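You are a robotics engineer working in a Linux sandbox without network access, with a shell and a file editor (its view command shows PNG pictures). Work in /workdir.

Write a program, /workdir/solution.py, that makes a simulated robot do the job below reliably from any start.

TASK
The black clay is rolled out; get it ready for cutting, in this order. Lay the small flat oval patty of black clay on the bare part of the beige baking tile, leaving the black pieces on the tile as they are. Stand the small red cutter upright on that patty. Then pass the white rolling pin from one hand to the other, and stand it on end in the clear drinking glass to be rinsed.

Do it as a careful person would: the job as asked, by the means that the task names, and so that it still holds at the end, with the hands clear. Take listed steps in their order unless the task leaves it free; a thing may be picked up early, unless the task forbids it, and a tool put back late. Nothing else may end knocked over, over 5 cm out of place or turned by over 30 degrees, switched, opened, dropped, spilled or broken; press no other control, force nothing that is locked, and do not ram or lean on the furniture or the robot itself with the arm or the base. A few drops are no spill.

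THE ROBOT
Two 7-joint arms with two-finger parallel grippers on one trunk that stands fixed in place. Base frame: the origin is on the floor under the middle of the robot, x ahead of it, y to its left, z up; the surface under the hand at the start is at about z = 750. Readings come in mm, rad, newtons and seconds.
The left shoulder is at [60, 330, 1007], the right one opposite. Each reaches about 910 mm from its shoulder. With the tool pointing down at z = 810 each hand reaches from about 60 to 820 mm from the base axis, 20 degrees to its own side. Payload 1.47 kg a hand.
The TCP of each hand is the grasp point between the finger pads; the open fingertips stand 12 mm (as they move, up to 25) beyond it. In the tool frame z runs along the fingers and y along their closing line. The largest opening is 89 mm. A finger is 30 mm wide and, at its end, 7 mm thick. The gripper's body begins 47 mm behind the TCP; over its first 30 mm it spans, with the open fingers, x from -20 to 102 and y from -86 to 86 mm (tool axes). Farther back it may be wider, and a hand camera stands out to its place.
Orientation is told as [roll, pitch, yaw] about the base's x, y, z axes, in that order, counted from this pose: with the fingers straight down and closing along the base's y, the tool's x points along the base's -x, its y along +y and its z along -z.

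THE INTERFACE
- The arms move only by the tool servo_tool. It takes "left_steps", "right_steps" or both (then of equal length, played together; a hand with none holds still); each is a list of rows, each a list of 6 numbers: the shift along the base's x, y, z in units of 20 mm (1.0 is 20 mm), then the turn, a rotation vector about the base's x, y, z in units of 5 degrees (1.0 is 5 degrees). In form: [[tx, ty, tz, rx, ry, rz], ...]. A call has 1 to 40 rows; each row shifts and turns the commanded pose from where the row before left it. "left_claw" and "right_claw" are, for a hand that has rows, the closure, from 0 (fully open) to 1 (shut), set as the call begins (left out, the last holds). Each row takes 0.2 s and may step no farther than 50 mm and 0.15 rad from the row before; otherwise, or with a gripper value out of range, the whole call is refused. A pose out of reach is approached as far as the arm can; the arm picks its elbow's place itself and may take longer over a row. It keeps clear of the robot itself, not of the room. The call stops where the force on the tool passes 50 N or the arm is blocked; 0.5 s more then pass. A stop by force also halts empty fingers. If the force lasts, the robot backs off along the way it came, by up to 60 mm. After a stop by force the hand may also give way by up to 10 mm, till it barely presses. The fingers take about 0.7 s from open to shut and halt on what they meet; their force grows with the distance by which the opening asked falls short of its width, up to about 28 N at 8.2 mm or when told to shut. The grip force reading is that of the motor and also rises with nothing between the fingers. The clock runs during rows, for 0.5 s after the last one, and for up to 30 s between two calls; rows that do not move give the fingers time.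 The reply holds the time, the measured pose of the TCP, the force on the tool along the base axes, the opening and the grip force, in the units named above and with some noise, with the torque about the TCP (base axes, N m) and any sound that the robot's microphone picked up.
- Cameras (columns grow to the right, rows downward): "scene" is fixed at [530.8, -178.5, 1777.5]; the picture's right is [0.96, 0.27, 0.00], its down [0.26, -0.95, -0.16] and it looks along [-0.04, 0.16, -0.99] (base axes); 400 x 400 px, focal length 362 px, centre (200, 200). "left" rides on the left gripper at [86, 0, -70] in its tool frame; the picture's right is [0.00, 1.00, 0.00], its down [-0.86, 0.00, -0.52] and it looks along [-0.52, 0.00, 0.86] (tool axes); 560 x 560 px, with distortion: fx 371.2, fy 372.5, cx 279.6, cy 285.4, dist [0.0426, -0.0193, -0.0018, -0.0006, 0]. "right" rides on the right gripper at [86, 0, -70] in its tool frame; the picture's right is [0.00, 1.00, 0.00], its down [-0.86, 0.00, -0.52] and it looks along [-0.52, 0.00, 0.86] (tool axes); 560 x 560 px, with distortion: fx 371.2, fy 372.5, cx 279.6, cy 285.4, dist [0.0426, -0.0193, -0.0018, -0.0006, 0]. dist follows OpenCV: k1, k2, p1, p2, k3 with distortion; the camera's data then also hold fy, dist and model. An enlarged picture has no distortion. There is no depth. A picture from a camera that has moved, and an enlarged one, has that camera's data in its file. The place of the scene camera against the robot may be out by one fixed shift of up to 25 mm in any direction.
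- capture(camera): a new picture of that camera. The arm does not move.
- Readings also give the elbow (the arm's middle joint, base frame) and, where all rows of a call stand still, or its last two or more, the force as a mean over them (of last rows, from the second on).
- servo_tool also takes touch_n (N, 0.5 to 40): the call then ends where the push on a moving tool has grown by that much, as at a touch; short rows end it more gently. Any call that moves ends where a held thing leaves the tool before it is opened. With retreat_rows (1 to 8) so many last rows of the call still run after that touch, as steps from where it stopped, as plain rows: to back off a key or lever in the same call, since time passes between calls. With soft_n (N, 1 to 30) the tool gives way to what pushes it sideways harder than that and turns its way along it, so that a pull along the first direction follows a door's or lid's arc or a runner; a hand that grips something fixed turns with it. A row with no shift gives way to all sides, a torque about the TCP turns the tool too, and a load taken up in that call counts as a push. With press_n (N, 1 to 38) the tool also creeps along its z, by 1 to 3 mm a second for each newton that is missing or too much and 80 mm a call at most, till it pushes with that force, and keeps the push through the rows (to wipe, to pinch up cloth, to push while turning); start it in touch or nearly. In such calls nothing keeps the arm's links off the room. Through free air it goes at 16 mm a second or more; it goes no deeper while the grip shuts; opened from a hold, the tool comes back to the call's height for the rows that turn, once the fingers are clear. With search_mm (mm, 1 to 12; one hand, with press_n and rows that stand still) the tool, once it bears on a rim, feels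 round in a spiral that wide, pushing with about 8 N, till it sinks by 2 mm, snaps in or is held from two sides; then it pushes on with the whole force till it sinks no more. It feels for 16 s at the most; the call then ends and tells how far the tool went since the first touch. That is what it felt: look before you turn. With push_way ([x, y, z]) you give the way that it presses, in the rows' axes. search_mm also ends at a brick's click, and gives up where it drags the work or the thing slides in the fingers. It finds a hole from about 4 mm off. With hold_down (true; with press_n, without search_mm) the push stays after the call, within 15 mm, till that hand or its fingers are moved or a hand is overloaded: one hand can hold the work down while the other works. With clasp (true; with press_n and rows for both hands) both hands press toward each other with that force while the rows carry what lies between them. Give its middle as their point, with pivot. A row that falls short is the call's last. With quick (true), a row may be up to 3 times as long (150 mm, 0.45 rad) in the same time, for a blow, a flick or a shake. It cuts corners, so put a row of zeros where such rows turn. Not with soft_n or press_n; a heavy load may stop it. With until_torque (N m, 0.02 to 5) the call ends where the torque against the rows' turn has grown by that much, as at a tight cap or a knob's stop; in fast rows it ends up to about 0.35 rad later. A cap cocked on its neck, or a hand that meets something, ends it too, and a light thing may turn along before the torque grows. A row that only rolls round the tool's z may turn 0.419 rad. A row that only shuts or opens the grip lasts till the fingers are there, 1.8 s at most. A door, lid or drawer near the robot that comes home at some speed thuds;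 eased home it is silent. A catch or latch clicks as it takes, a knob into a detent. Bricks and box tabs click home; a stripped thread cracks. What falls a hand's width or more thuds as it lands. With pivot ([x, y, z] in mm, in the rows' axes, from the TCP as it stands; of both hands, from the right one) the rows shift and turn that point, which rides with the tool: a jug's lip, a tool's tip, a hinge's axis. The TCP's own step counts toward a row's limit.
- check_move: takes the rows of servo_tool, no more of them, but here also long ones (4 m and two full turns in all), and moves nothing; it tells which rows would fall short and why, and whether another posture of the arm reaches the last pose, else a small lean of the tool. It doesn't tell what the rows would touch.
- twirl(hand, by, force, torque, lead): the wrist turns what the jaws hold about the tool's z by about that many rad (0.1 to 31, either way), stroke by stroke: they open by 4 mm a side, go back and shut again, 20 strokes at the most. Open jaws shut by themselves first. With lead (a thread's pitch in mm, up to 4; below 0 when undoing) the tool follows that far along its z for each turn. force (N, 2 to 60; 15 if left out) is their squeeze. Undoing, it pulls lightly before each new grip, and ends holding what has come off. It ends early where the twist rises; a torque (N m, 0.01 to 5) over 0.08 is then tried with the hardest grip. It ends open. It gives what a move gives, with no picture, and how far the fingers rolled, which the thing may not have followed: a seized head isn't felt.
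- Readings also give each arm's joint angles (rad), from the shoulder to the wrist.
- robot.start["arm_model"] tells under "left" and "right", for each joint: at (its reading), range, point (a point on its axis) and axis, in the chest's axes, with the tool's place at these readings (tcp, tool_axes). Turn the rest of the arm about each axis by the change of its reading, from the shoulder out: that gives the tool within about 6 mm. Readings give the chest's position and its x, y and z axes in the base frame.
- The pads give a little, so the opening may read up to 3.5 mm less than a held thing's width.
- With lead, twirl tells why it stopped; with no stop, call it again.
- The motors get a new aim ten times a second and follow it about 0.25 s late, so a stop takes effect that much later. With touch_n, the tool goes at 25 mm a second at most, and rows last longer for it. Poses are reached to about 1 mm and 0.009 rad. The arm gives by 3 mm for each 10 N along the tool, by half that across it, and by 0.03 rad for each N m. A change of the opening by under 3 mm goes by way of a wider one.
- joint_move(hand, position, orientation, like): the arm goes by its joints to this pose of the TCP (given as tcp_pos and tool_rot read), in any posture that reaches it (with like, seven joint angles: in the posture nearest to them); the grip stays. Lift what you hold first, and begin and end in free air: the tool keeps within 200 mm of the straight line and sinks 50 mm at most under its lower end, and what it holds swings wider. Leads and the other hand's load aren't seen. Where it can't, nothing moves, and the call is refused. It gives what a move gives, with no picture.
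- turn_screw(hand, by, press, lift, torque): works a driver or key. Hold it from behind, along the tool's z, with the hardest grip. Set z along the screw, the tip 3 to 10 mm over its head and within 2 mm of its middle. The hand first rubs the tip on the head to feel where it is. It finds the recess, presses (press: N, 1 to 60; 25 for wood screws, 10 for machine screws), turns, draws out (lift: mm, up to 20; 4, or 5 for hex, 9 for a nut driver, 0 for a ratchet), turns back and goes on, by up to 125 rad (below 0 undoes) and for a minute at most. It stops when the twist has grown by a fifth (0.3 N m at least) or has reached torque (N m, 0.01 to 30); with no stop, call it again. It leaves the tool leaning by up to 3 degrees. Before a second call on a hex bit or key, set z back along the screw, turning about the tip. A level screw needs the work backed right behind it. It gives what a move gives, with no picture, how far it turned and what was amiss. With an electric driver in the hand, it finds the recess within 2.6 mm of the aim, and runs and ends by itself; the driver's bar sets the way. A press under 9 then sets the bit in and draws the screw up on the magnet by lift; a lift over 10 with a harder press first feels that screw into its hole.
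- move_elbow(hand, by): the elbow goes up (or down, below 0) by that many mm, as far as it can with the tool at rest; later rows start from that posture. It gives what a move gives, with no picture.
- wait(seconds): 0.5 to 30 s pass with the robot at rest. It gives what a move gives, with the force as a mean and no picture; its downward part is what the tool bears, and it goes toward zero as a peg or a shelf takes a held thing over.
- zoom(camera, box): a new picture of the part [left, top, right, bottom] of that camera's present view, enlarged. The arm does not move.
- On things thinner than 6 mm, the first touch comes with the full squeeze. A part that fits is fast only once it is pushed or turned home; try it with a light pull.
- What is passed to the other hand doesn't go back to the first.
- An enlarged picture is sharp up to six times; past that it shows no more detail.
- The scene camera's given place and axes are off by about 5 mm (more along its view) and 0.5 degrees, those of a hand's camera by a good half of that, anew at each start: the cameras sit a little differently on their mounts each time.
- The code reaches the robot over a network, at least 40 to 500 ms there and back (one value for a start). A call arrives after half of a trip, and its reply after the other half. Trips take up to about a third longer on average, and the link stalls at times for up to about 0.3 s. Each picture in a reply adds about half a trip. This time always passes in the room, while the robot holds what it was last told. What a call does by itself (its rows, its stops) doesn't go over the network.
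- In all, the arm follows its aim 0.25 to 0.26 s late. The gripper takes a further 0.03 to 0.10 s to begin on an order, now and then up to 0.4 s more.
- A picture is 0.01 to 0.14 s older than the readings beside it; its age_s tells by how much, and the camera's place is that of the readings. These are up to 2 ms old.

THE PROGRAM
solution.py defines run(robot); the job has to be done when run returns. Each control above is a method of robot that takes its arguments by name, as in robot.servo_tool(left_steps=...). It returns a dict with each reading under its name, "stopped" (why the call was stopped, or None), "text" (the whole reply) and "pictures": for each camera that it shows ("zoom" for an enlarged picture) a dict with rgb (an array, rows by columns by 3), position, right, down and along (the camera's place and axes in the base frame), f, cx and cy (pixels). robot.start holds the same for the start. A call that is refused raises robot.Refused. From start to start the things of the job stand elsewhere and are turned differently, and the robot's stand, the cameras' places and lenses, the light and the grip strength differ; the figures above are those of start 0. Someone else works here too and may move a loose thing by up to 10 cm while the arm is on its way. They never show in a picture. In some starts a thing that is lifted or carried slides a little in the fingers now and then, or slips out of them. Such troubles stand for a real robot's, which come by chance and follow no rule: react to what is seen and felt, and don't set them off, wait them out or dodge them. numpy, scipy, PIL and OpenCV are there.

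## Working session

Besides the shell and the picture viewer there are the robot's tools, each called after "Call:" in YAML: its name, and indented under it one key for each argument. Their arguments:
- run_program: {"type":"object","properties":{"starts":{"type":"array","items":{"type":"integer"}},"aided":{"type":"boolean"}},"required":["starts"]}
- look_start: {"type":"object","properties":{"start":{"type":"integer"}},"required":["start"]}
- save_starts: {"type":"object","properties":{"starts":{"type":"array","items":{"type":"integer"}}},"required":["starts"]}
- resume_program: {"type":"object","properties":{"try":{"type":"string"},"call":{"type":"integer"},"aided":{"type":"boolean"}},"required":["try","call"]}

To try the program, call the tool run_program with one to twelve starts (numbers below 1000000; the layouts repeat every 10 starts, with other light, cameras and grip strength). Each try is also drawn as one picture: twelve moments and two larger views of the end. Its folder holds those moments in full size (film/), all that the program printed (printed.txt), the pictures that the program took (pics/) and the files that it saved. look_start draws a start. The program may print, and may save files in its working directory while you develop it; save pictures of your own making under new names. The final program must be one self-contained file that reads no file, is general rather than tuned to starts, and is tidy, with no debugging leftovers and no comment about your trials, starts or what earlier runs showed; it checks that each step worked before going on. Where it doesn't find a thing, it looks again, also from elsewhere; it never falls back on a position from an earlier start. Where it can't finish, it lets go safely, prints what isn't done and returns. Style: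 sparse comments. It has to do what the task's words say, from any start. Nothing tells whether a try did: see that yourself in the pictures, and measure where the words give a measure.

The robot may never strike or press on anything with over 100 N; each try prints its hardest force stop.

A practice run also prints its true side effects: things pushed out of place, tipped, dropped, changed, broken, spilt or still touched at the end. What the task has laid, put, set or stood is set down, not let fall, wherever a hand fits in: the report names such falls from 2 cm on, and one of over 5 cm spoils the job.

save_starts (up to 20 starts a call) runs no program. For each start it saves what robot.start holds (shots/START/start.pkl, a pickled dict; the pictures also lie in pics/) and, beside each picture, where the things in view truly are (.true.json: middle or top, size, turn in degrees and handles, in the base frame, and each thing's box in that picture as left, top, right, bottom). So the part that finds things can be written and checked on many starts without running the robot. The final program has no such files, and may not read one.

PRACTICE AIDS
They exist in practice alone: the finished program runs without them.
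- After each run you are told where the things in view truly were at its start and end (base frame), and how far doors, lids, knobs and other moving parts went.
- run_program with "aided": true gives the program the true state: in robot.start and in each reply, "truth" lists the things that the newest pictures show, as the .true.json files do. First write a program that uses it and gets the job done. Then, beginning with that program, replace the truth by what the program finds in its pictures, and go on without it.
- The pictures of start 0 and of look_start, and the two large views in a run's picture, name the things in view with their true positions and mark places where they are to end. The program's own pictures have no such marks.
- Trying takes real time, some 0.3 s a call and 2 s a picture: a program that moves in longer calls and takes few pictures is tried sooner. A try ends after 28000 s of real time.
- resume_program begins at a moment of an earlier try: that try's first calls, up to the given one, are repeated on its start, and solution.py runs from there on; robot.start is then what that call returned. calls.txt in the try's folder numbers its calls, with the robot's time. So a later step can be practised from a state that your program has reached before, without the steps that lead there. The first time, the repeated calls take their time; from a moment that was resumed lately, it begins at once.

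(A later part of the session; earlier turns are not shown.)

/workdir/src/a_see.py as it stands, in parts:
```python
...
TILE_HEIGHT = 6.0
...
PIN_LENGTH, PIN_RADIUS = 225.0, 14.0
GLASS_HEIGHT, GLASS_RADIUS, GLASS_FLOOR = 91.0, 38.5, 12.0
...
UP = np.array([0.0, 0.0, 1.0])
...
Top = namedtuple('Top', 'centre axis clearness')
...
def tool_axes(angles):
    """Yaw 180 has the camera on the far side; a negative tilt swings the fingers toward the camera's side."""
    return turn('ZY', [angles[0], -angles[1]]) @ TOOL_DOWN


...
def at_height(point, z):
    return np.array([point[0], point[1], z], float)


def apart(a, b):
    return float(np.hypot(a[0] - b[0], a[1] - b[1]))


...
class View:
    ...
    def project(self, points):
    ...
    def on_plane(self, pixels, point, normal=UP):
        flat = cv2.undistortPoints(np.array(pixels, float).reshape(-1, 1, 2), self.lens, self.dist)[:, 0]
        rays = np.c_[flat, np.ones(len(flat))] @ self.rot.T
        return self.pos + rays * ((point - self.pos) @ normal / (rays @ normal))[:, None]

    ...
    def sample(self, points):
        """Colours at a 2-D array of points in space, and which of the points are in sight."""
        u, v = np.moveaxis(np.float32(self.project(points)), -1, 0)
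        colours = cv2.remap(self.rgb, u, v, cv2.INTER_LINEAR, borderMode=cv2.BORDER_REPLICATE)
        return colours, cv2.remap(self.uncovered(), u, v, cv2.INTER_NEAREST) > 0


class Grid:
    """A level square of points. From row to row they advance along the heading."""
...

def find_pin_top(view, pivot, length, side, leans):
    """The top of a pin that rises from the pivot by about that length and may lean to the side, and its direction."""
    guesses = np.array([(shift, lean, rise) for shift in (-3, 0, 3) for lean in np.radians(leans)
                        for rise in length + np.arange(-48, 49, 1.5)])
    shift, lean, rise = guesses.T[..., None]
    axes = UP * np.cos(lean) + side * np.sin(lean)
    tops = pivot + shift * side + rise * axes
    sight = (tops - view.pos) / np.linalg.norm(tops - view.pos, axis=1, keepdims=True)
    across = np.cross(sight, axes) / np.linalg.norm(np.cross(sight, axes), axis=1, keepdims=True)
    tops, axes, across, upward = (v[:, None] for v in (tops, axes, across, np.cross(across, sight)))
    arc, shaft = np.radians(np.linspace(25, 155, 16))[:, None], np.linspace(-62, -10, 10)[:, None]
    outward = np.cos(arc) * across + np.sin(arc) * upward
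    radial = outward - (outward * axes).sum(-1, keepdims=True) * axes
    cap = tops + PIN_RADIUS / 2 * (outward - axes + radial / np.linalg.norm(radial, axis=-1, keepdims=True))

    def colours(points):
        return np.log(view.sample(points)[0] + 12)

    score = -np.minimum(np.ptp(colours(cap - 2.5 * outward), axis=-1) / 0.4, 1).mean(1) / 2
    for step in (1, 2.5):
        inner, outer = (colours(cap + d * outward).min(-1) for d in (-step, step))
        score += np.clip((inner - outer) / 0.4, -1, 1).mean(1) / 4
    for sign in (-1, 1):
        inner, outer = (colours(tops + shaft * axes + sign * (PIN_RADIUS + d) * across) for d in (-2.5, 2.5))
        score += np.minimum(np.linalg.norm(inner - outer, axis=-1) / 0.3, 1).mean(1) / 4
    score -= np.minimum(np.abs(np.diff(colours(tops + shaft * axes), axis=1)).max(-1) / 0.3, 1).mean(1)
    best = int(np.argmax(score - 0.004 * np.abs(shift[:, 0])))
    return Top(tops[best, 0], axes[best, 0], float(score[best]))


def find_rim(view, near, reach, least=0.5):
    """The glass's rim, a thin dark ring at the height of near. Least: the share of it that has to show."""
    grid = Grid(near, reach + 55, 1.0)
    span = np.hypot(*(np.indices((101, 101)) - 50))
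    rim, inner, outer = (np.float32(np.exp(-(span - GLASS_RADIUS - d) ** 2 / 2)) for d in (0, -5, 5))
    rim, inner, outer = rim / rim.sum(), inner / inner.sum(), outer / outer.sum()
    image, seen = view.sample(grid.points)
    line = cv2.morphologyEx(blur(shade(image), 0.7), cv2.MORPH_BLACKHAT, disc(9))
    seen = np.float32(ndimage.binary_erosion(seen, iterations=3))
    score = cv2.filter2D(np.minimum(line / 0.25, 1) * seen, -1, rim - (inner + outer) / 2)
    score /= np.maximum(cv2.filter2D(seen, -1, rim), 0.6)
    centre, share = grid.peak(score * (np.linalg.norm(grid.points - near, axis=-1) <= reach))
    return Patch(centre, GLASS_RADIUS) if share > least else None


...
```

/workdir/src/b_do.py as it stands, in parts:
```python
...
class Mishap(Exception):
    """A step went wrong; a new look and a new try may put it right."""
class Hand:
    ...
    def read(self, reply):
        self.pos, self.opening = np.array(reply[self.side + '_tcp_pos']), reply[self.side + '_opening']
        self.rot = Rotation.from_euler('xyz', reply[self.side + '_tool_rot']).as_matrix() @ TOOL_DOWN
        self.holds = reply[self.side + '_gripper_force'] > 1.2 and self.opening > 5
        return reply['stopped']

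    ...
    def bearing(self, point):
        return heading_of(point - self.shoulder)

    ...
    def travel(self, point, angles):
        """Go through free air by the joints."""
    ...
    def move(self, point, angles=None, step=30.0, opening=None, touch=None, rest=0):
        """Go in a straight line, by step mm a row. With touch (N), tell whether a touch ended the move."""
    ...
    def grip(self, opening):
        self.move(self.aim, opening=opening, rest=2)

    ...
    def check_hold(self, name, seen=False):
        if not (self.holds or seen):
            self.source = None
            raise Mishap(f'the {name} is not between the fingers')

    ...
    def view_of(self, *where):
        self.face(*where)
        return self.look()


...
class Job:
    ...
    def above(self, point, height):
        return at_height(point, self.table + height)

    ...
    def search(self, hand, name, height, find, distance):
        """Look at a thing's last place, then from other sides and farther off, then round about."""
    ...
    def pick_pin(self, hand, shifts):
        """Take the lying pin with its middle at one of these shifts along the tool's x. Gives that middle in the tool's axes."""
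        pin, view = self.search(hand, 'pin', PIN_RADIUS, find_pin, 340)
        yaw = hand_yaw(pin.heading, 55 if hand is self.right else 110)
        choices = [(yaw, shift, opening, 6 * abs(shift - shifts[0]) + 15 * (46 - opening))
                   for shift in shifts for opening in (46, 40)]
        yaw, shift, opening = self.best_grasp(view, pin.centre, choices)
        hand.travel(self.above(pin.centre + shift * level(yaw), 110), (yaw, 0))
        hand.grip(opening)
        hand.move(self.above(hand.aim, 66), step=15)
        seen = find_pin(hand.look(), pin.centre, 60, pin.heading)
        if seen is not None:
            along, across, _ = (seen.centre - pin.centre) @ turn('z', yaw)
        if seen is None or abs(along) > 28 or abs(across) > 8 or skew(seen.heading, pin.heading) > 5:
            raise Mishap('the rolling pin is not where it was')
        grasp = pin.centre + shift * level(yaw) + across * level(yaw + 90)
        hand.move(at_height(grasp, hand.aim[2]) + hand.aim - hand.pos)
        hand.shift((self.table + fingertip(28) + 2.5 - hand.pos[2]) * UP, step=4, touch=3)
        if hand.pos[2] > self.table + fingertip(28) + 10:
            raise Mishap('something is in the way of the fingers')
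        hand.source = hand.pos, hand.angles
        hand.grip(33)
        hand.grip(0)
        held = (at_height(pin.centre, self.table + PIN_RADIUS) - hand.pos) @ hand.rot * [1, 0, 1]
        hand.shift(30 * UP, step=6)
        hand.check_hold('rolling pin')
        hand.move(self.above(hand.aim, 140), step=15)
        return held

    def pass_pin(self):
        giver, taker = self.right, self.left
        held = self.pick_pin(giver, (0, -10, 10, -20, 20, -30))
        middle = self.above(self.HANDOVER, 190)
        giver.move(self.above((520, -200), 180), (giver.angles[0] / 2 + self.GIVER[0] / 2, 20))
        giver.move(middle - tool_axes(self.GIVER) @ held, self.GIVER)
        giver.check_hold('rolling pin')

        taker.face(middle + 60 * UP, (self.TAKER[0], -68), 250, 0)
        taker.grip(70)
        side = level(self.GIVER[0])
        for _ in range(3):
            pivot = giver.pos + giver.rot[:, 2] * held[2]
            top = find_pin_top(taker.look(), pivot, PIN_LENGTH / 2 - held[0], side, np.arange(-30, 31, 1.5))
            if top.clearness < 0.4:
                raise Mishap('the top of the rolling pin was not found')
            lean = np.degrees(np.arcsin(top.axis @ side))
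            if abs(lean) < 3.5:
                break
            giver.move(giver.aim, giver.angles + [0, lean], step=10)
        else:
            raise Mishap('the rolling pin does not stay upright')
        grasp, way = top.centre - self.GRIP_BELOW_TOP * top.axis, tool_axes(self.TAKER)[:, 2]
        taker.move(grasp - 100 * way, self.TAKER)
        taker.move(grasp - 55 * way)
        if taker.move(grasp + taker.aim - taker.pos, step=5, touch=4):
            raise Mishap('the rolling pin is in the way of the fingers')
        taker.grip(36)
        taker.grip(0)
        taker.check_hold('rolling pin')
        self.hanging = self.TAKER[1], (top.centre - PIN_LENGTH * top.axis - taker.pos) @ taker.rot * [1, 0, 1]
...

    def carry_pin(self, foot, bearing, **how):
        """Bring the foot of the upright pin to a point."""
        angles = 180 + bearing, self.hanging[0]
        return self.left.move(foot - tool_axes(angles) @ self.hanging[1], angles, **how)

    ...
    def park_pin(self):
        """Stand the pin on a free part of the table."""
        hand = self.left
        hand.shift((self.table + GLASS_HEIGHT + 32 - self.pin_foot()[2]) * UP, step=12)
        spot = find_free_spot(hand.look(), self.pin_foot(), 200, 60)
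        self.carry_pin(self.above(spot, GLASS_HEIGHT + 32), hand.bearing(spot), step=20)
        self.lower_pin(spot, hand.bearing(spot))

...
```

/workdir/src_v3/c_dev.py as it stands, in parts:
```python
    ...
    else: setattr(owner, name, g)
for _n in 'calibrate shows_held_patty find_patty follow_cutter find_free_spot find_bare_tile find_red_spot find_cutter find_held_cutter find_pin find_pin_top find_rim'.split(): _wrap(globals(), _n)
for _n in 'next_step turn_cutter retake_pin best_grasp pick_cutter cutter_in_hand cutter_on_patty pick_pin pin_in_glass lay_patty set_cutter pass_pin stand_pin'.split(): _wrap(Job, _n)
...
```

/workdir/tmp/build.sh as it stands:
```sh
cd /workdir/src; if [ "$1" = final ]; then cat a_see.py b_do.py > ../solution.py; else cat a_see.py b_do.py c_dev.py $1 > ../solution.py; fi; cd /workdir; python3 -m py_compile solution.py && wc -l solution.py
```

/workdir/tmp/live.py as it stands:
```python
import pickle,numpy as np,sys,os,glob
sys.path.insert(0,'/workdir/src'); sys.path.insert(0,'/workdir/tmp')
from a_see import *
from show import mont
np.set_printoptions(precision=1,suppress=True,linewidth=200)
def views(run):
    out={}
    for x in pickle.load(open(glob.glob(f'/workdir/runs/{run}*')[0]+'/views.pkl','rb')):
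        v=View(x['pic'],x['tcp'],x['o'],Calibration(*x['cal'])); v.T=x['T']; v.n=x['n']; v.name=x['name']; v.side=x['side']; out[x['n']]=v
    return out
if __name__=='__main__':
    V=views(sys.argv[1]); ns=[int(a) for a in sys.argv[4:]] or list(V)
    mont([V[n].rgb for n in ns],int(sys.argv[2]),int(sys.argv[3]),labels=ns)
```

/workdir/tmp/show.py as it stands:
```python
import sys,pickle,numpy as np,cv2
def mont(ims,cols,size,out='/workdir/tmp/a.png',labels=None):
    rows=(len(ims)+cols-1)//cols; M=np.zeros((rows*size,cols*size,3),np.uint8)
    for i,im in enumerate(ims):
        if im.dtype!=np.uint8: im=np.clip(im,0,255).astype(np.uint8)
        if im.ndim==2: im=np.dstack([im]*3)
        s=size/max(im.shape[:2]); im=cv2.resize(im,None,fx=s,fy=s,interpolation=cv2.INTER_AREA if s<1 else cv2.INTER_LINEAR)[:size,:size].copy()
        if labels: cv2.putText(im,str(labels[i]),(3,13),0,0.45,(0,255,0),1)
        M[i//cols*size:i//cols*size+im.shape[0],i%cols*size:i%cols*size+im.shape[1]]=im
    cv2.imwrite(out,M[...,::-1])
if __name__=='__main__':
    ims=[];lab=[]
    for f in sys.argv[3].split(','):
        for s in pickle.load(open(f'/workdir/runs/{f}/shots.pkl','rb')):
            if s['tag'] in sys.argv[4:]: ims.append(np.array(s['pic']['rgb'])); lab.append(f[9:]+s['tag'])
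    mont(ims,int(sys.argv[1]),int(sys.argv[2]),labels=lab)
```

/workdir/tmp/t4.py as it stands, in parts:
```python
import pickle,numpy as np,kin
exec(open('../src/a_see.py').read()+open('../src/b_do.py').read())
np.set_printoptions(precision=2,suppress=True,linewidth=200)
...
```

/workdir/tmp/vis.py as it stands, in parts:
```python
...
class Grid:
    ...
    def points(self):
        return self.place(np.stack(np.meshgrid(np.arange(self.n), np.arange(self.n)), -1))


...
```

```bash
cd /workdir && cp -r src src_v4 && python3 - <<'E'
p='src/a_see.py'; s=open(p).read()
old=s[s.index('def find_pin_top('):s.index('def find_rim(')]
new='''def clearest_top(view, tops, axes, costs=0):
    """Of these guesses at the pin's upper end and its direction, the one whose outline shows best."""
    sight = (tops - view.pos) / np.linalg.norm(tops - view.pos, axis=1, keepdims=True)
    across = np.cross(sight, axes) / np.linalg.norm(np.cross(sight, axes), axis=1, keepdims=True)
    tops, axes, across, upward = (v[:, None] for v in (tops, axes, across, np.cross(across, sight)))
    arc, shaft = np.radians(np.linspace(25, 155, 16))[:, None], np.linspace(-62, -10, 10)[:, None]
    outward = np.cos(arc) * across + np.sin(arc) * upward
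    radial = outward - (outward * axes).sum(-1, keepdims=True) * axes
    cap = tops + PIN_RADIUS / 2 * (outward - axes + radial / np.linalg.norm(radial, axis=-1, keepdims=True))

    def colours(points):
        return np.log(view.sample(points)[0] + 12)

    score = -np.minimum(np.ptp(colours(cap - 2.5 * outward), axis=-1) / 0.4, 1).mean(1) / 2
    for step in (1, 2.5):
        inner, outer = (colours(cap + d * outward).min(-1) for d in (-step, step))
        score += np.clip((inner - outer) / 0.4, -1, 1).mean(1) / 4
    for sign in (-1, 1):
        inner, outer = (colours(tops + shaft * axes + sign * (PIN_RADIUS + d) * across) for d in (-2.5, 2.5))
        score += np.minimum(np.linalg.norm(inner - outer, axis=-1) / 0.3, 1).mean(1) / 4
    score -= np.minimum(np.abs(np.diff(colours(tops + shaft * axes), axis=1)).max(-1) / 0.3, 1).mean(1)
    best = int(np.argmax(score - costs))
    return Top(tops[best, 0], axes[best, 0], float(score[best]))


def find_pin_top(view, pivot, length, side, leans):
    """The top of a pin that rises from the pivot by about that length and may lean to the side."""
    guesses = np.array([(shift, lean, rise) for shift in (-3, 0, 3) for lean in np.radians(leans)
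                        for rise in length + np.arange(-48, 49, 1.5)])
    shift, lean, rise = guesses.T[..., None]
    axes = UP * np.cos(lean) + side * np.sin(lean)
    return clearest_top(view, pivot + shift * side + rise * axes, axes, 0.004 * np.abs(shift[:, 0]))


def find_standing_pin(view, near, reach):
    """The top of a pin that stands on end on the table."""
    tops = Grid(at_height(near, view.table + PIN_LENGTH), reach, 1.5).points.reshape(-1, 3)
    top = clearest_top(view, tops, np.broadcast_to(UP, tops.shape))
    return top if top.clearness > 0.52 else None


'''
s=s.replace(old,new); open(p,'w').write(s)
E
cd tmp; cat > sp.py <<'E'
from live import *
import time
V=views('028_start41')
ns=[]
for n,v in V.items():
    if v.side!='left' or n<60 or n>140: continue
    near=np.array([564,9,975.])
    u=v.project(near); 
    def f(near):
        tops = Grid(at_height(near, v.table + PIN_LENGTH), 70, 1.5).points.reshape(-1, 3)
        return clearest_top(v, tops, np.broadcast_to(UP, tops.shape))
    t0=time.time(); a=f(near); mid=v.on_plane([[280,250]],975*UP)[0]; b=f(mid)
    print(n,u.round(),a.centre,round(a.clearness,2),'| mid',b.centre,round(b.clearness,2),round(time.time()-t0,1))
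    ns.append(n)
mont([V[n].rgb for n in ns][:12],4,300,labels=ns[:12])
E
python3 sp.py
```

```text
64 [606. 533.] [579.   16.5 975.4] 0.53 | mid [774.9 182.3 975.4] 0.49 0.3
70 [608. 515.] [577.5  30.  975.4] 0.33 | mid [736.5 192.7 975.4] 0.48 0.3
73 [643. 347.] [544.5  55.5 975.4] 0.42 | mid [704.1 138.5 975.4] 0.2 0.3
76 [518. 557.] [630.   42.  975.4] 0.53 | mid [819.6 175.7 975.4] 0.6 0.3
79 [532. 544.] [580.5  18.  975.4] 0.57 | mid [795.6 173.8 975.4] 0.57 0.3
82 [392. 526.] [628.5  72.  975.4] 0.42 | mid [790.7 196.9 975.4] 0.48 0.3
85 [423. 510.] [565.5  60.  975.4] 0.5 | mid [780.2 162.2 975.4] 0.46 0.3
88 [696. 429.] [624.   46.5 975.4] 0.21 | mid [754.6 365.8 975.4] 0.38 0.3
91 [644. 459.] [618.   78.  975.4] 0.46 | mid [796.6 248.5 975.4] 0.6 0.3
94 [731. 458.] [526.5  60.  975.4] 0.18 | mid [761.2 381.9 975.4] 0.29 0.3
97 [301. 270.] [565.5   9.  975.4] 0.5 | mid [565.5   9.5 975.4] 0.47 0.3
100 [501. 236.] [580.5  57.  975.4] 0.4 | mid [536.6 129.9 975.4] 0.44 0.3
106 [610. 520.] [570.   18.  975.4] 0.36 | mid [737.8 193.3 975.4] 0.49 0.3
109 [649. 351.] [595.5  76.5 975.4] 0.35 | mid [751.6 202.2 975.4] 0.25 0.3
112 [523. 557.] [630.   42.  975.4] 0.54 | mid [820.4 175.6 975.4] 0.56 0.3
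115 [530. 545.] [580.5  18.  975.4] 0.58 | mid [796.2 173.5 975.4] 0.62 0.3
118 [393. 529.] [628.5  72.  975.4] 0.41 | mid [794.  196.9 975.4] 0.48 0.3
121 [439. 504.] [627.   45.  975.4] 0.58 | mid [793.3 187.4 975.4] 0.43 0.3
124 [699. 431.] [628.5 -30.  975.4] 0.25 | mid [753.4 367.4 975.4] 0.39 0.3
127 [644. 460.] [618.   78.  975.4] 0.45 | mid [796.5 248.5 975.4] 0.61 0.3
130 [731. 458.] [528.   78.  975.4] 0.19 | mid [781.2 369.6 975.4] 0.28 0.3
133 [283. 269.] [564.    9.  975.4] 0.51 | mid [564.4   8.3 975.4] 0.51 0.3
136 [498. 236.] [580.5  55.5 975.4] 0.42 | mid [536.9 128.6 975.4] 0.44 0.3
```

View /workdir/tmp/a.png

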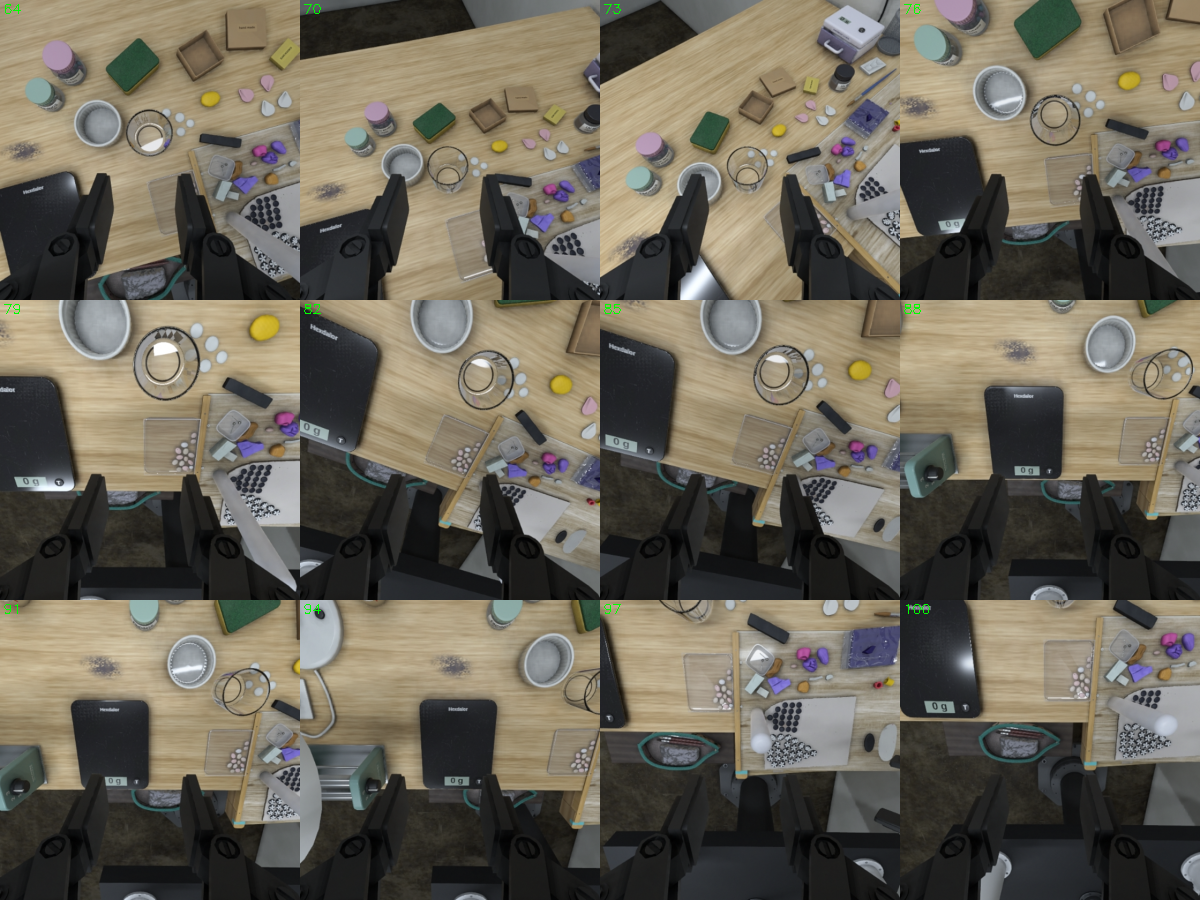

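```bash
cd /workdir && python3 - <<'E'
p='src/a_see.py'; s=open(p).read()
s=s.replace('''def clearest_top(view, tops, axes, costs=0):
    """Of these guesses at the pin's upper end and its direction, the one whose outline shows best."""''','''def top_clearness(view, tops, axes):
    """For each guess at the pin's upper end and its direction, how well that outline shows."""''')
s=s.replace('''    score -= np.minimum(np.abs(np.diff(colours(tops + shaft * axes), axis=1)).max(-1) / 0.3, 1).mean(1)
    best = int(np.argmax(score - costs))
    return Top(tops[best, 0], axes[best, 0], float(score[best]))
''','''    return score - np.minimum(np.abs(np.diff(colours(tops + shaft * axes), axis=1)).max(-1) / 0.3, 1).mean(1)
''')
s=s.replace('''    return clearest_top(view, pivot + shift * side + rise * axes, axes, 0.004 * np.abs(shift[:, 0]))
''','''    tops = pivot + shift * side + rise * axes
    score = top_clearness(view, tops, axes)
    best = int(np.argmax(score - 0.004 * np.abs(shift[:, 0])))
    return Top(tops[best], axes[best], float(score[best]))
''')
old=s[s.index('def find_standing_pin('):s.index('def find_rim(')]
s=s.replace(old,'''def find_standing_pin(views, near, reach):
    """The top of a pin that stands on end on the table or the tile. It has to show in all views."""
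    tops = np.vstack([Grid(at_height(near, views[0].table + ground + PIN_LENGTH), reach, 1.5).points.reshape(-1, 3)
                      for ground in (0, TILE_HEIGHT)])
    score = np.min([top_clearness(view, tops, np.broadcast_to(UP, tops.shape)) for view in views], 0)
    return Top(tops[np.argmax(score)], UP, float(score.max())) if score.max() > 0.42 else None


''')
open(p,'w').write(s)

p='src/b_do.py'; s=open(p).read()
old=s[s.index("        grasp, way = top.centre - self.GRIP_BELOW_TOP"):s.index("    def carry_pin(")]
new='''        self.take_top(top, self.TAKER)
        self.done.add('pass')
        giver.source = None
        giver.grip(75)
        giver.shift(-90 * giver.rot[:, 2], step=15)
        giver.move(self.above((500, -170), 230), (90, 45))

    def take_top(self, top, angles):
        """The left hand takes the upright pin just below its top."""
        hand, way = self.left, tool_axes(angles)[:, 2]
        grasp = top.centre - self.GRIP_BELOW_TOP * top.axis
        hand.move(grasp - 100 * way, angles, opening=70)
        hand.move(grasp - 55 * way)
        if hand.move(grasp + hand.aim - hand.pos, step=5, touch=4):
            raise Mishap('the rolling pin is in the way of the fingers')
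        hand.grip(36)
        hand.grip(0)
        hand.check_hold('rolling pin')
        self.hanging = angles[1], (top.centre - PIN_LENGTH * top.axis - hand.pos) @ hand.rot * [1, 0, 1]

    def retake_pin(self):
        """A pin that was lost after the pass stays with the left hand, which turns it upright if need be."""
        hand, last = self.left, self.above(self.places['pin'], PIN_LENGTH - 50)
        glass = self.search(hand, 'glass', GLASS_HEIGHT, find_rim, 390)[0].centre
        top = find_standing_pin([hand.view_of(last, (180 + hand.bearing(last) + off, -56), 300, 0) for off in (-25, 15)], last, 70)
        if top and apart(top.centre, glass) > GLASS_RADIUS:
            self.take_top(top, (180 + hand.bearing(top.centre), self.TAKER[1]))
            return
        foot = self.pick_pin(hand, (-35, -25, -45)) - [PIN_LENGTH / 2, 0, 0]
        hand.move(self.above(hand.aim, 290), step=20)
        spot = self.above((620, 220), 290)
        hand.travel(spot, (180 + hand.bearing(spot), 0))
        hand.move(spot, (hand.angles[0], -90))
        hand.check_hold('rolling pin')
        self.hanging, hand.source = (-90, foot), None

'''
s=s.replace(old,new)
s=s.replace("        taker.grip(70)\n        side","        side")
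s=s.replace("'pin'","'rolling pin'")
open(p,'w').write(s)

p='src/c_dev.py'; s=open(p).read()
s=s.replace("find_pin_top find_rim'","find_pin_top find_standing_pin find_rim'")
open(p,'w').write(s)
E
grep -n "rolling pin'" src/b_do.py | head -30; cd tmp; cat > sp.py <<'E'
from live import *
import a_see
V=views('028_start41')
def f(vs,near):
    tops = np.vstack([Grid(at_height(near, vs[0].table + ground + PIN_LENGTH), 70, 1.5).points.reshape(-1, 3) for ground in (0, TILE_HEIGHT)])
    score = np.min([top_clearness(view, tops, np.broadcast_to(UP, tops.shape)) for view in vs], 0)
    return tops[np.argmax(score)], round(float(score.max()),2)
print(f([V[97],V[100]],[564,9]), f([V[133],V[136]],[564,9]))
for a,b in ((70,73),(106,109),(76,82),(79,85),(76,91)): print(a,b,f([V[a],V[b]],[770,150]),f([V[a],V[b]],[700,200]))
E
python3 sp.py
```

```text
196:        self.remember('rolling pin', views, lambda v, near: find_pin(v, self.above(near, PIN_RADIUS), 260))
453:        pin, view = self.search(hand, 'rolling pin', PIN_RADIUS, find_pin, 340)
476:        hand.check_hold('rolling pin')
486:        giver.check_hold('rolling pin')
518:        hand.check_hold('rolling pin')
523:        hand, last = self.left, self.above(self.places['rolling pin'], PIN_LENGTH - 50)
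534:        hand.check_hold('rolling pin')
554:        self.hanging, self.places['rolling pin'] = None, floor
566:        hand.check_hold('rolling pin')
614:            self.hanging, self.places['rolling pin'] = None, left.pos
(array([568.5,  21. , 975.4]), 0.3) (array([564. ,  16.5, 975.4]), 0.3)
70 73 (array([752. , 202.5, 975.4]), 0.29) (array([751. , 203. , 975.4]), 0.29)
106 109 (array([753.5, 202.5, 975.4]), 0.24) (array([752.5, 203. , 975.4]), 0.25)
76 82 (array([807.5, 172.5, 975.4]), 0.19) (array([662.5, 219.5, 975.4]), 0.19)
79 85 (array([794. , 171. , 975.4]), 0.23) (array([665.5, 210.5, 981.4]), 0.15)
76 91 (array([749. ,  87. , 975.4]), 0.11) (array([659.5, 215. , 981.4]), 0.12)
```

```bash
cd /workdir && cat > src/f4.py <<'E'

_count = {}
def once(name, n=1):
    _count[name] = _count.get(name, 0) + 1
    return _count[name] <= n
Job.patty_on_tile = Job.cutter_on_patty = lambda s: True
_sv = Job.survey
def survey(s):
    _sv(s); s.done |= {'patty', 'cutter'}
Job.survey = survey
_st = Job.stand_pin
def stand_pin(s):
    if once('pin'):
        if s.places['glass'][1] > 250:
            s.park_pin()
            return
        print('  # injected drop', file=_log)
        s.left.grip(40); s.left.move(s.left.aim, rest=10)
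        raise Mishap('injected: left the tool')
    return _st(s)
Job.stand_pin = stand_pin
E
sed -i 's/if score.max() > 0.42 else None/if score.max() > 0.36 else None/' src/a_see.py; sh tmp/build.sh f4.py
```

```text
1260 solution.py
```

Call:
run_program:
  starts: [41,42,43]
  aided: true

```text
start 41: the program ran to its end; ended at 164 s after 101 calls; force stops 0; side effects: none; picture: runs/029_start41/film.png
truly, at the start (base frame, mm): black clay patty middle [496.0, -257.0, 753.0]; baking tile top [537.0, -145.0, 756.0], turned -90.0 degrees; red dot cutter middle [624.0, -243.0, 756.0], turned -90.0 degrees; rolling pin middle [581.0, -344.0, 764.0], turned 1.0 degrees; rinse glass middle [770.0, 130.0, 796.0], turned -90.0 degrees; daisy charm middle [441.0, -37.0, 758.0], turned -90.0 degrees; daisy charm middle [456.0, -25.0, 758.0], turned -90.0 degrees; daisy charm middle [474.0, -26.0, 758.0], turned -90.0 degrees; daisy charm middle [457.0, -44.0, 758.0], turned -90.0 degrees; daisy charm middle [442.0, -55.0, 758.0], turned -90.0 degrees; oval steel scraper middle [495.0, -301.0, 752.0], turned 8.0 degrees; daisy charm middle [491.0, -23.0, 758.0], turned -90.0 degrees; daisy charm middle [475.0, -44.0, 758.0], turned -90.0 degrees; daisy charm middle [458.0, -61.0, 758.0], turned -90.0 degrees; daisy charm middle [492.0, -40.0, 758.0], turned -90.0 degrees; daisy charm middle [449.0, -77.0, 758.0], turned -90.0 degrees
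truly, at the end (base frame, mm): black clay patty middle [496.0, -257.0, 753.0]; baking tile top [537.0, -145.0, 756.0], turned -90.0 degrees; red dot cutter middle [624.0, -243.0, 756.0], turned -90.0 degrees; rolling pin middle [771.0, 130.0, 874.0], turned -169.0 degrees; rinse glass middle [770.0, 130.0, 796.0], turned -90.0 degrees; oval steel scraper middle [495.0, -301.0, 752.0], turned 8.0 degrees; daisy charm middle [471.0, -129.0, 758.0], turned -90.0 degrees; two-flower charm middle [482.0, -114.0, 758.0], turned -150.0 degrees; daisy charm middle [464.0, -112.0, 758.0], turned -90.0 degrees; two-flower charm middle [490.0, -98.0, 758.0], turned -60.0 degrees; daisy charm middle [472.0, -95.0, 758.0], turned -90.0 degrees; daisy charm middle [455.0, -94.0, 758.0], turned -90.0 degrees; baking tile middle [514.0, -111.0, 753.0], turned -90.0 degrees; daisy charm middle [484.0, -80.0, 758.0], turned -90.0 degrees; daisy charm middle [467.0, -78.0, 758.0], turned -90.0 degrees; two-flower charm middle [501.0, -81.0, 758.0], turned -100.0 degrees
truly, parts that move: clay scale tare button slides from 0 (shut) to 2 (open) mm: -0 at the start, -0 to -0 on the way, -0 at the end; pliers handle turns from 0 (shut) to 14 (open) degrees: -0 at the start, -0 to -0 on the way, -0 at the end
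Trouble: injected: left the tool
Done.

start 42: the program ran to its end; ended at 168 s after 105 calls; force stops 0; side effects: none; picture: runs/029_start42/film.png
truly, at the start (base frame, mm): black clay patty middle [396.0, -257.0, 753.0]; baking tile top [437.0, -145.0, 756.0], turned -90.0 degrees; red dot cutter middle [524.0, -243.0, 756.0], turned -90.0 degrees; rolling pin middle [480.0, -320.0, 764.0], turned -90.0 degrees; rinse glass middle [707.0, 321.0, 796.0], turned 5.0 degrees; oval steel scraper middle [395.0, -301.0, 752.0], turned 8.0 degrees; daisy charm middle [356.0, -26.0, 758.0], turned -90.0 degrees; daisy charm middle [341.0, -37.0, 758.0], turned -90.0 degrees; daisy charm middle [374.0, -26.0, 758.0], turned -90.0 degrees; daisy charm middle [357.0, -44.0, 758.0], turned -90.0 degrees; daisy charm middle [342.0, -55.0, 758.0], turned -90.0 degrees; daisy charm middle [391.0, -23.0, 758.0], turned -90.0 degrees; daisy charm middle [375.0, -44.0, 758.0], turned -90.0 degrees; daisy charm middle [358.0, -61.0, 758.0], turned -90.0 degrees; daisy charm middle [392.0, -40.0, 758.0], turned -90.0 degrees; daisy charm middle [375.0, -61.0, 758.0], turned -90.0 degrees
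truly, at the end (base frame, mm): black clay patty middle [396.0, -257.0, 753.0]; baking tile top [437.0, -144.0, 756.0], turned -90.0 degrees; red dot cutter middle [524.0, -243.0, 756.0], turned -90.0 degrees; rolling pin middle [707.0, 321.0, 874.0], turned -16.0 degrees; rinse glass middle [707.0, 321.0, 796.0], turned 5.0 degrees; dark purple clay offcut middle [586.0, -203.0, 775.0]; yellow dot cutter middle [531.0, -266.0, 756.0], turned -105.0 degrees; wrapped purple clay block middle [592.0, -211.0, 760.0], turned -86.0 degrees; oval steel scraper middle [395.0, -301.0, 752.0], turned 8.0 degrees; white clay offcut middle [540.0, -142.0, 754.0]; daisy charm middle [371.0, -129.0, 758.0], turned -90.0 degrees; baking tile middle [414.0, -111.0, 753.0], turned -90.0 degrees; two-flower charm middle [382.0, -114.0, 758.0], turned -150.0 degrees; plain black clay disc middle [470.0, -84.0, 758.0]; white clay strip middle [537.0, -113.0, 752.0]; plain black clay disc middle [484.0, -84.0, 758.0]
truly, parts that move: clay scale tare button slides from 0 (shut) to 2 (open) mm: -0 at the start, -0 to -0 on the way, -0 at the end
Done.

start 43: the program ran to its end; ended at 398 s after 305 calls; force stops 0; side effects: silicone shaper was pushed out of place; glaze brush was pushed out of place; picture: runs/029_start43/film.png
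truly, at the start (base frame, mm): black clay patty middle [446.0, -207.0, 753.0]; baking tile top [487.0, -95.0, 756.0], turned -90.0 degrees; red dot cutter middle [574.0, -193.0, 756.0], turned -90.0 degrees; rolling pin middle [476.0, -316.0, 764.0], turned 176.0 degrees; rinse glass middle [720.0, 180.0, 796.0], turned -90.0 degrees; oval steel scraper middle [445.0, -251.0, 752.0], turned 8.0 degrees; daisy charm middle [421.0, -79.0, 758.0], turned -90.0 degrees; daisy charm middle [414.0, -62.0, 758.0], turned -90.0 degrees; two-flower charm middle [432.0, -64.0, 758.0], turned -150.0 degrees; daisy charm middle [405.0, -44.0, 758.0], turned -90.0 degrees; daisy charm middle [422.0, -45.0, 758.0], turned -90.0 degrees; two-flower charm middle [440.0, -48.0, 758.0], turned -60.0 degrees; daisy charm middle [399.0, -27.0, 758.0], turned -90.0 degrees; daisy charm middle [417.0, -28.0, 758.0], turned -90.0 degrees; daisy charm middle [434.0, -30.0, 758.0], turned -90.0 degrees; daisy charm middle [391.0, 13.0, 758.0], turned -90.0 degrees
truly, at the end (base frame, mm): black clay patty middle [446.0, -207.0, 753.0]; baking tile top [487.0, -95.0, 756.0], turned -90.0 degrees; red dot cutter middle [574.0, -193.0, 756.0], turned -90.0 degrees; rinse glass middle [720.0, 180.0, 796.0], turned -90.0 degrees; oval steel scraper middle [445.0, -251.0, 752.0], turned 8.0 degrees; yellow dot cutter middle [581.0, -216.0, 756.0], turned -105.0 degrees; dark purple clay offcut middle [636.0, -153.0, 775.0]; daisy charm middle [421.0, -79.0, 758.0], turned -90.0 degrees; two-flower charm middle [432.0, -64.0, 758.0], turned -150.0 degrees; daisy charm middle [414.0, -62.0, 758.0], turned -90.0 degrees; baking tile middle [464.0, -61.0, 753.0], turned -90.0 degrees; wrapped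 purple clay block middle [642.0, -161.0, 760.0], turned -86.0 degrees; two-flower charm middle [440.0, -48.0, 758.0], turned -60.0 degrees; white clay offcut middle [590.0, -92.0, 754.0]; daisy charm middle [422.0, -45.0, 758.0], turned -90.0 degrees; daisy charm middle [405.0, -44.0, 758.0], turned -90.0 degrees
truly, parts that move: clay scale tare button slides from 0 (shut) to 2 (open) mm: -0 at the start, -0 to -0 on the way, -0 at the end; pliers handle turns from 0 (shut) to 14 (open) degrees: -0 at the start, -0 to -0 on the way, -0 at the end
Trouble: injected: left the tool
Trouble: the rolling pin was not found
Trouble: the rolling pin was not found
Trouble: the rolling pin was not found
Trouble: the rolling pin was not found
Trouble: the rolling pin was not found
Not done: pass the rolling pin over and stand it in the glass
```

```bash
cd /workdir && for s in 41 42; do echo == $s; sed -n '/pass_pin/,$p' runs/029_start$s/log.txt | cut -c1-140 | head -48; done; echo == 43; sed -n '/pass_pin/,$p' runs/029_start43/log.txt | cut -c1-140 | head -70
```

```text
== 41
  * pass_pin None
  # injected drop
58 servo l [ 566.    10.7 1025.2] o40.2 f0.1 e288  pin[564  11 863] t90
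59 servo l [ 566.    10.7 1025.3] o40.2 f0.0 e288  pin[565  11 862] t90
60 servo l [ 566.1   10.7 1025.2] o45.9 f0.1 e288 
61 servo l [ 528.    32.7 1092.2] o45.9 f0.1 e349 
62 joint l [ 480.1  250.5 1100.1] o45.9 f0.1 e322 
63 joint l [ 644.8  165.3 1089.9] o45.9 f0.0 e316 
65 capture left
  * find_rim [769.1 129.7 841.3]/38
  * find_pin_top [784.1 189.8 988.7] lean16 0.11
66 joint l [ 671.5  214.8 1090.3] o45.9 f0.2 e327 
68 capture left
  * find_rim [769.1 130.7 841.3]/38
  * find_pin_top [704.9  52.5 982.9] lean24 0.27
  * pin_in_glass False
  * next_step 3
REFUSED joint_move it found no way there; nothing moved
69 servo l [ 754.7  155.8 1130.9] o45.9 f0.2 e267 
71 capture left
  * find_rim [769.1 129.7 841.3]/38
72 joint l [ 503.1  109.4 1087. ] o45.9 f0.1 e316 
74 capture left
75 joint l [ 455.    45.1 1086.8] o45.9 f0.1 e296 
77 capture left
  * find_standing_pin [564.5  10.7 975.3] lean0 0.46
78 servo l [ 518.2   40.1 1034.6] o70.0 f0.1 e316 
79 servo l [538.8  27.4 995.7] o70.0 f0.0 e304 
80 servo l [565.   10.5 948.5] o70.0 f0.1 e288 
81 servo l [564.9  10.5 948.7] o35.8 f0.1 e288 
82 servo l [565.   10.5 948.8] o27.7 f19.8 e288  pin[565  10 863] t90
  * retake_pin None
83 servo l [ 564.    11.2 1071. ] o27.7 f20.2 e301  pin[565  11 985] t90
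84 servo l [ 696.8  150.1 1071.4] o27.7 f19.7 e304  pin[697 150 985] t90
85 wait right pin[697 151 985] t90
86 capture left
  * find_rim [769.1 129.7 841.3]/38
87 servo l [ 769.7  128.8 1060.4] o27.7 f20.0 e289  pin[770 129 974] t90
88 servo l [ 770.7  129.9 1028.9] o27.7 f20.0 e287  pin[771 130 943] t90
90 capture left
  * find_rim [770.1 128.7 841.3]/38
91 servo l [768.3 129.2 981.3] o27.7 f19.8 e286  pin[769 129 895] t90
92 servo l [769.9 129.7 960.8] o27.7 f20.1 e285 stopped in row 15 (left hand): the force on the tool changed by as much as was asked; the  p
93 servo l [769.9 129.7 960.8] o33.5 f0.0 e285  pin[771 130 874] t90
94 servo l [769.9 129.7 960.7] o70.0 f0.2 e285 
95 servo l [ 721.7  143.7 1035.5] o69.8 f0.1 e302 
  * stand_pin None
96 joint l [ 644.7  165.4 1090.5] o69.8 f0.0 e315 
== 42
  * pass_pin None
58 servo l [ 566.3   13.2 1070.7] o27.6 f20.4 e299  pin[565  14 984] t90
60 capture left
  * find_free_spot [649.8 161.8 750.1]
61 servo l [ 650.5  161.9 1070.6] o27.2 f20.9 e299  pin[648 163 982] t90
62 servo l [650.4 162.  967. ] o27.2 f20.2 e273  pin[648 163 878] t90
63 servo l [649.9 161.4 951.4] o27.2 f21.1 e267 stopped in row 12 (left hand): the force on the tool changed by as much as was asked; the  p
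64 servo l [650.7 162.  951.4] o34.5 f0.0 e268  pin[649 162 862] t90
65 servo l [650.7 162.  951.4] o70.5 f0.0 e268 
66 servo l [ 603.2  175.4 1026.2] o70.5 f0.1 e331 
67 joint l [ 577.6  322.5 1090.5] o70.5 f0.0 e331 
69 capture left
  * find_rim [707.1 321.3 841.1]/38
  * find_pin_top [706.9 313.7 977.9] lean2 0.02
70 joint l [ 591.2  377.2 1089.6] o70.5 f0.0 e344 
72 capture left
  * find_rim [707.1 321.3 841.1]/38
  * find_pin_top [675.3 256.  940.2] lean23 0.31
  * pin_in_glass False
  * next_step 3
REFUSED joint_move it found no way there; nothing moved
73 servo l [ 714.8  325.8 1142.7] o70.5 f0.0 e327 
75 capture left
  * find_rim [707.1 321.3 841.1]/38
76 joint l [ 561.4  238.6 1086.5] o70.5 f0.0 e328 
78 capture left
79 joint l [ 533.9  163.8 1087.3] o70.5 f0.0 e314 
81 capture left
  * find_standing_pin [649.8 161.8 975.1] lean0 0.70
82 servo l [ 596.6  177.2 1031.7] o70.5 f0.0 e326 
83 servo l [621.1 170.4 995.6] o70.5 f0.1 e312 
84 servo l [650.  161.4 948.2] o70.5 f0.1 e287 
85 servo l [650.  161.3 948.2] o35.1 f0.1 e287 
86 servo l [650.  161.3 948.2] o27.5 f21.0 e287  pin[649 162 863] t90
  * retake_pin None
87 servo l [ 650.1  161.9 1071.6] o27.5 f20.8 e307  pin[649 162 986] t90
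88 servo l [ 631.1  323.1 1072.7] o27.5 f20.9 e335  pin[630 323 987] t90
90 capture left
  * find_rim [707.1 321.3 841.1]/38
91 servo l [ 707.9  321.9 1059.3] o27.5 f20.9 e316  pin[707 322 973] t90
92 servo l [ 707.3  321.1 1028.2] o27.5 f21.6 e309  pin[706 321 942] t90
94 capture left
  * find_rim [707.1 321.3 841.1]/38
95 servo l [707.7 321.3 979.6] o27.5 f20.7 e305  pin[706 321 893] t90
96 servo l [708.2 321.3 961. ] o27.5 f20.9 e302 stopped in row 15 (left hand): the force on the tool changed by as much as was asked; the  p
97 servo l [708.2 321.3 961. ] o33.7 f0.0 e302  pin[707 321 874] t90
98 servo l [708.2 321.3 961. ] o69.6 f0.1 e302 
99 servo l [ 658.7  322.8 1036.1] o69.6 f0.1 e324 
== 43
  * pass_pin None
  # injected drop
58 servo l [ 565.8   11.8 1023.8] o39.7 f0.2 e289  pin[454 148 759] t128
59 servo l [ 565.9   11.8 1023.9] o39.7 f0.0 e289  pin[380 276 640] t69
60 servo l [ 565.9   11.8 1023.9] o45.7 f0.0 e289 
61 servo l [ 527.5   33.  1090.5] o45.7 f0.0 e345 
62 joint l [ 480.1  250.3 1100.5] o45.7 f0.1 e322 
63 joint l [ 594.1  209.7 1088.7] o45.7 f0.0 e317 
65 capture left
  * find_rim [719.7 180.6 841. ]/38
  * find_pin_top [733.8 239.9 989.5] lean15 -0.08
66 joint l [ 617.4  258.7 1090.5] o45.7 f0.1 e328 
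68 capture left
  * find_rim [719.7 179.6 841. ]/38
  * find_pin_top [655.9  97.7 978.2] lean25 0.16
  * pin_in_glass False
  * next_step 3
REFUSED joint_move it found no way there; nothing moved
69 servo l [ 720.7  194.5 1138.9] o45.7 f0.0 e282 
71 capture left
  * find_rim [720.7 179.6 841. ]/38
72 joint l [ 502.5  109.2 1086.9] o45.7 f0.1 e318 
74 capture left
75 joint l [ 455.    46.  1086.3] o45.7 f0.0 e300 
77 capture left
  * find_standing_pin None
78 joint l [ 575.    11.1 1022.5] o45.7 f0.1 e290 
80 capture left
  * find_pin None
81 joint l [ 586.8   33.3 1101.2] o45.7 f0.1 e274 
83 capture left
  * find_pin None
REFUSED joint_move it found no way there; nothing moved
84 servo l [ 602.5   31.4 1154.2] o45.7 f0.0 e220 
86 capture left
  * find_pin None
87 joint l [ 568.8  192.1 1122.7] o45.7 f0.1 e314 
89 capture left
  * find_pin None
REFUSED joint_move it found no way there; nothing moved
90 servo l [ 676.    84.7 1123.2] o45.7 f0.0 e236 
92 capture left
  * find_pin None
REFUSED joint_move it found no way there; nothing moved
93 servo l [ 675.9  284.6 1120.7] o45.7 f0.0 e328 
95 capture left
  * find_pin None
REFUSED joint_move it found no way there; nothing moved
96 servo l [ 495.9  -95.4 1122.1] o45.7 f0.1 e219 
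98 capture left
  * find_pin None
99 joint l [ 419.2   11.9 1122. ] o45.7 f0.0 e294 
101 capture left
  * find_pin None
  ! pick_pin Mishap('the rolling pin was not found')
  ! retake_pin Mishap('the rolling pin was not found')
102 servo l [ 419.3   11.6 1122.1] o45.7 f0.0 e297 
103 servo l [ 406.5   12.2 1201.7] o45.7 f0.0 e295 
104 joint l [ 480.5  248.4 1100.9] o45.7 f0.1 e322 
105 joint l [ 594.7  208.1 1090.1] o45.7 f0.1 e314 
107 capture left
  * find_rim [719.7 180.6 841. ]/38
  * find_pin_top [733.9 240.2 991. ] lean15 -0.08
108 joint l [ 618.9  259.1 1089.7] o45.7 f0.0 e329 
110 capture left
  * find_rim [719.7 180.6 841. ]/38
  * find_pin_top [656.4 100.5 980.9] lean25 0.17
  * pin_in_glass False
  * next_step 3
REFUSED joint_move it found no way there; nothing moved
```

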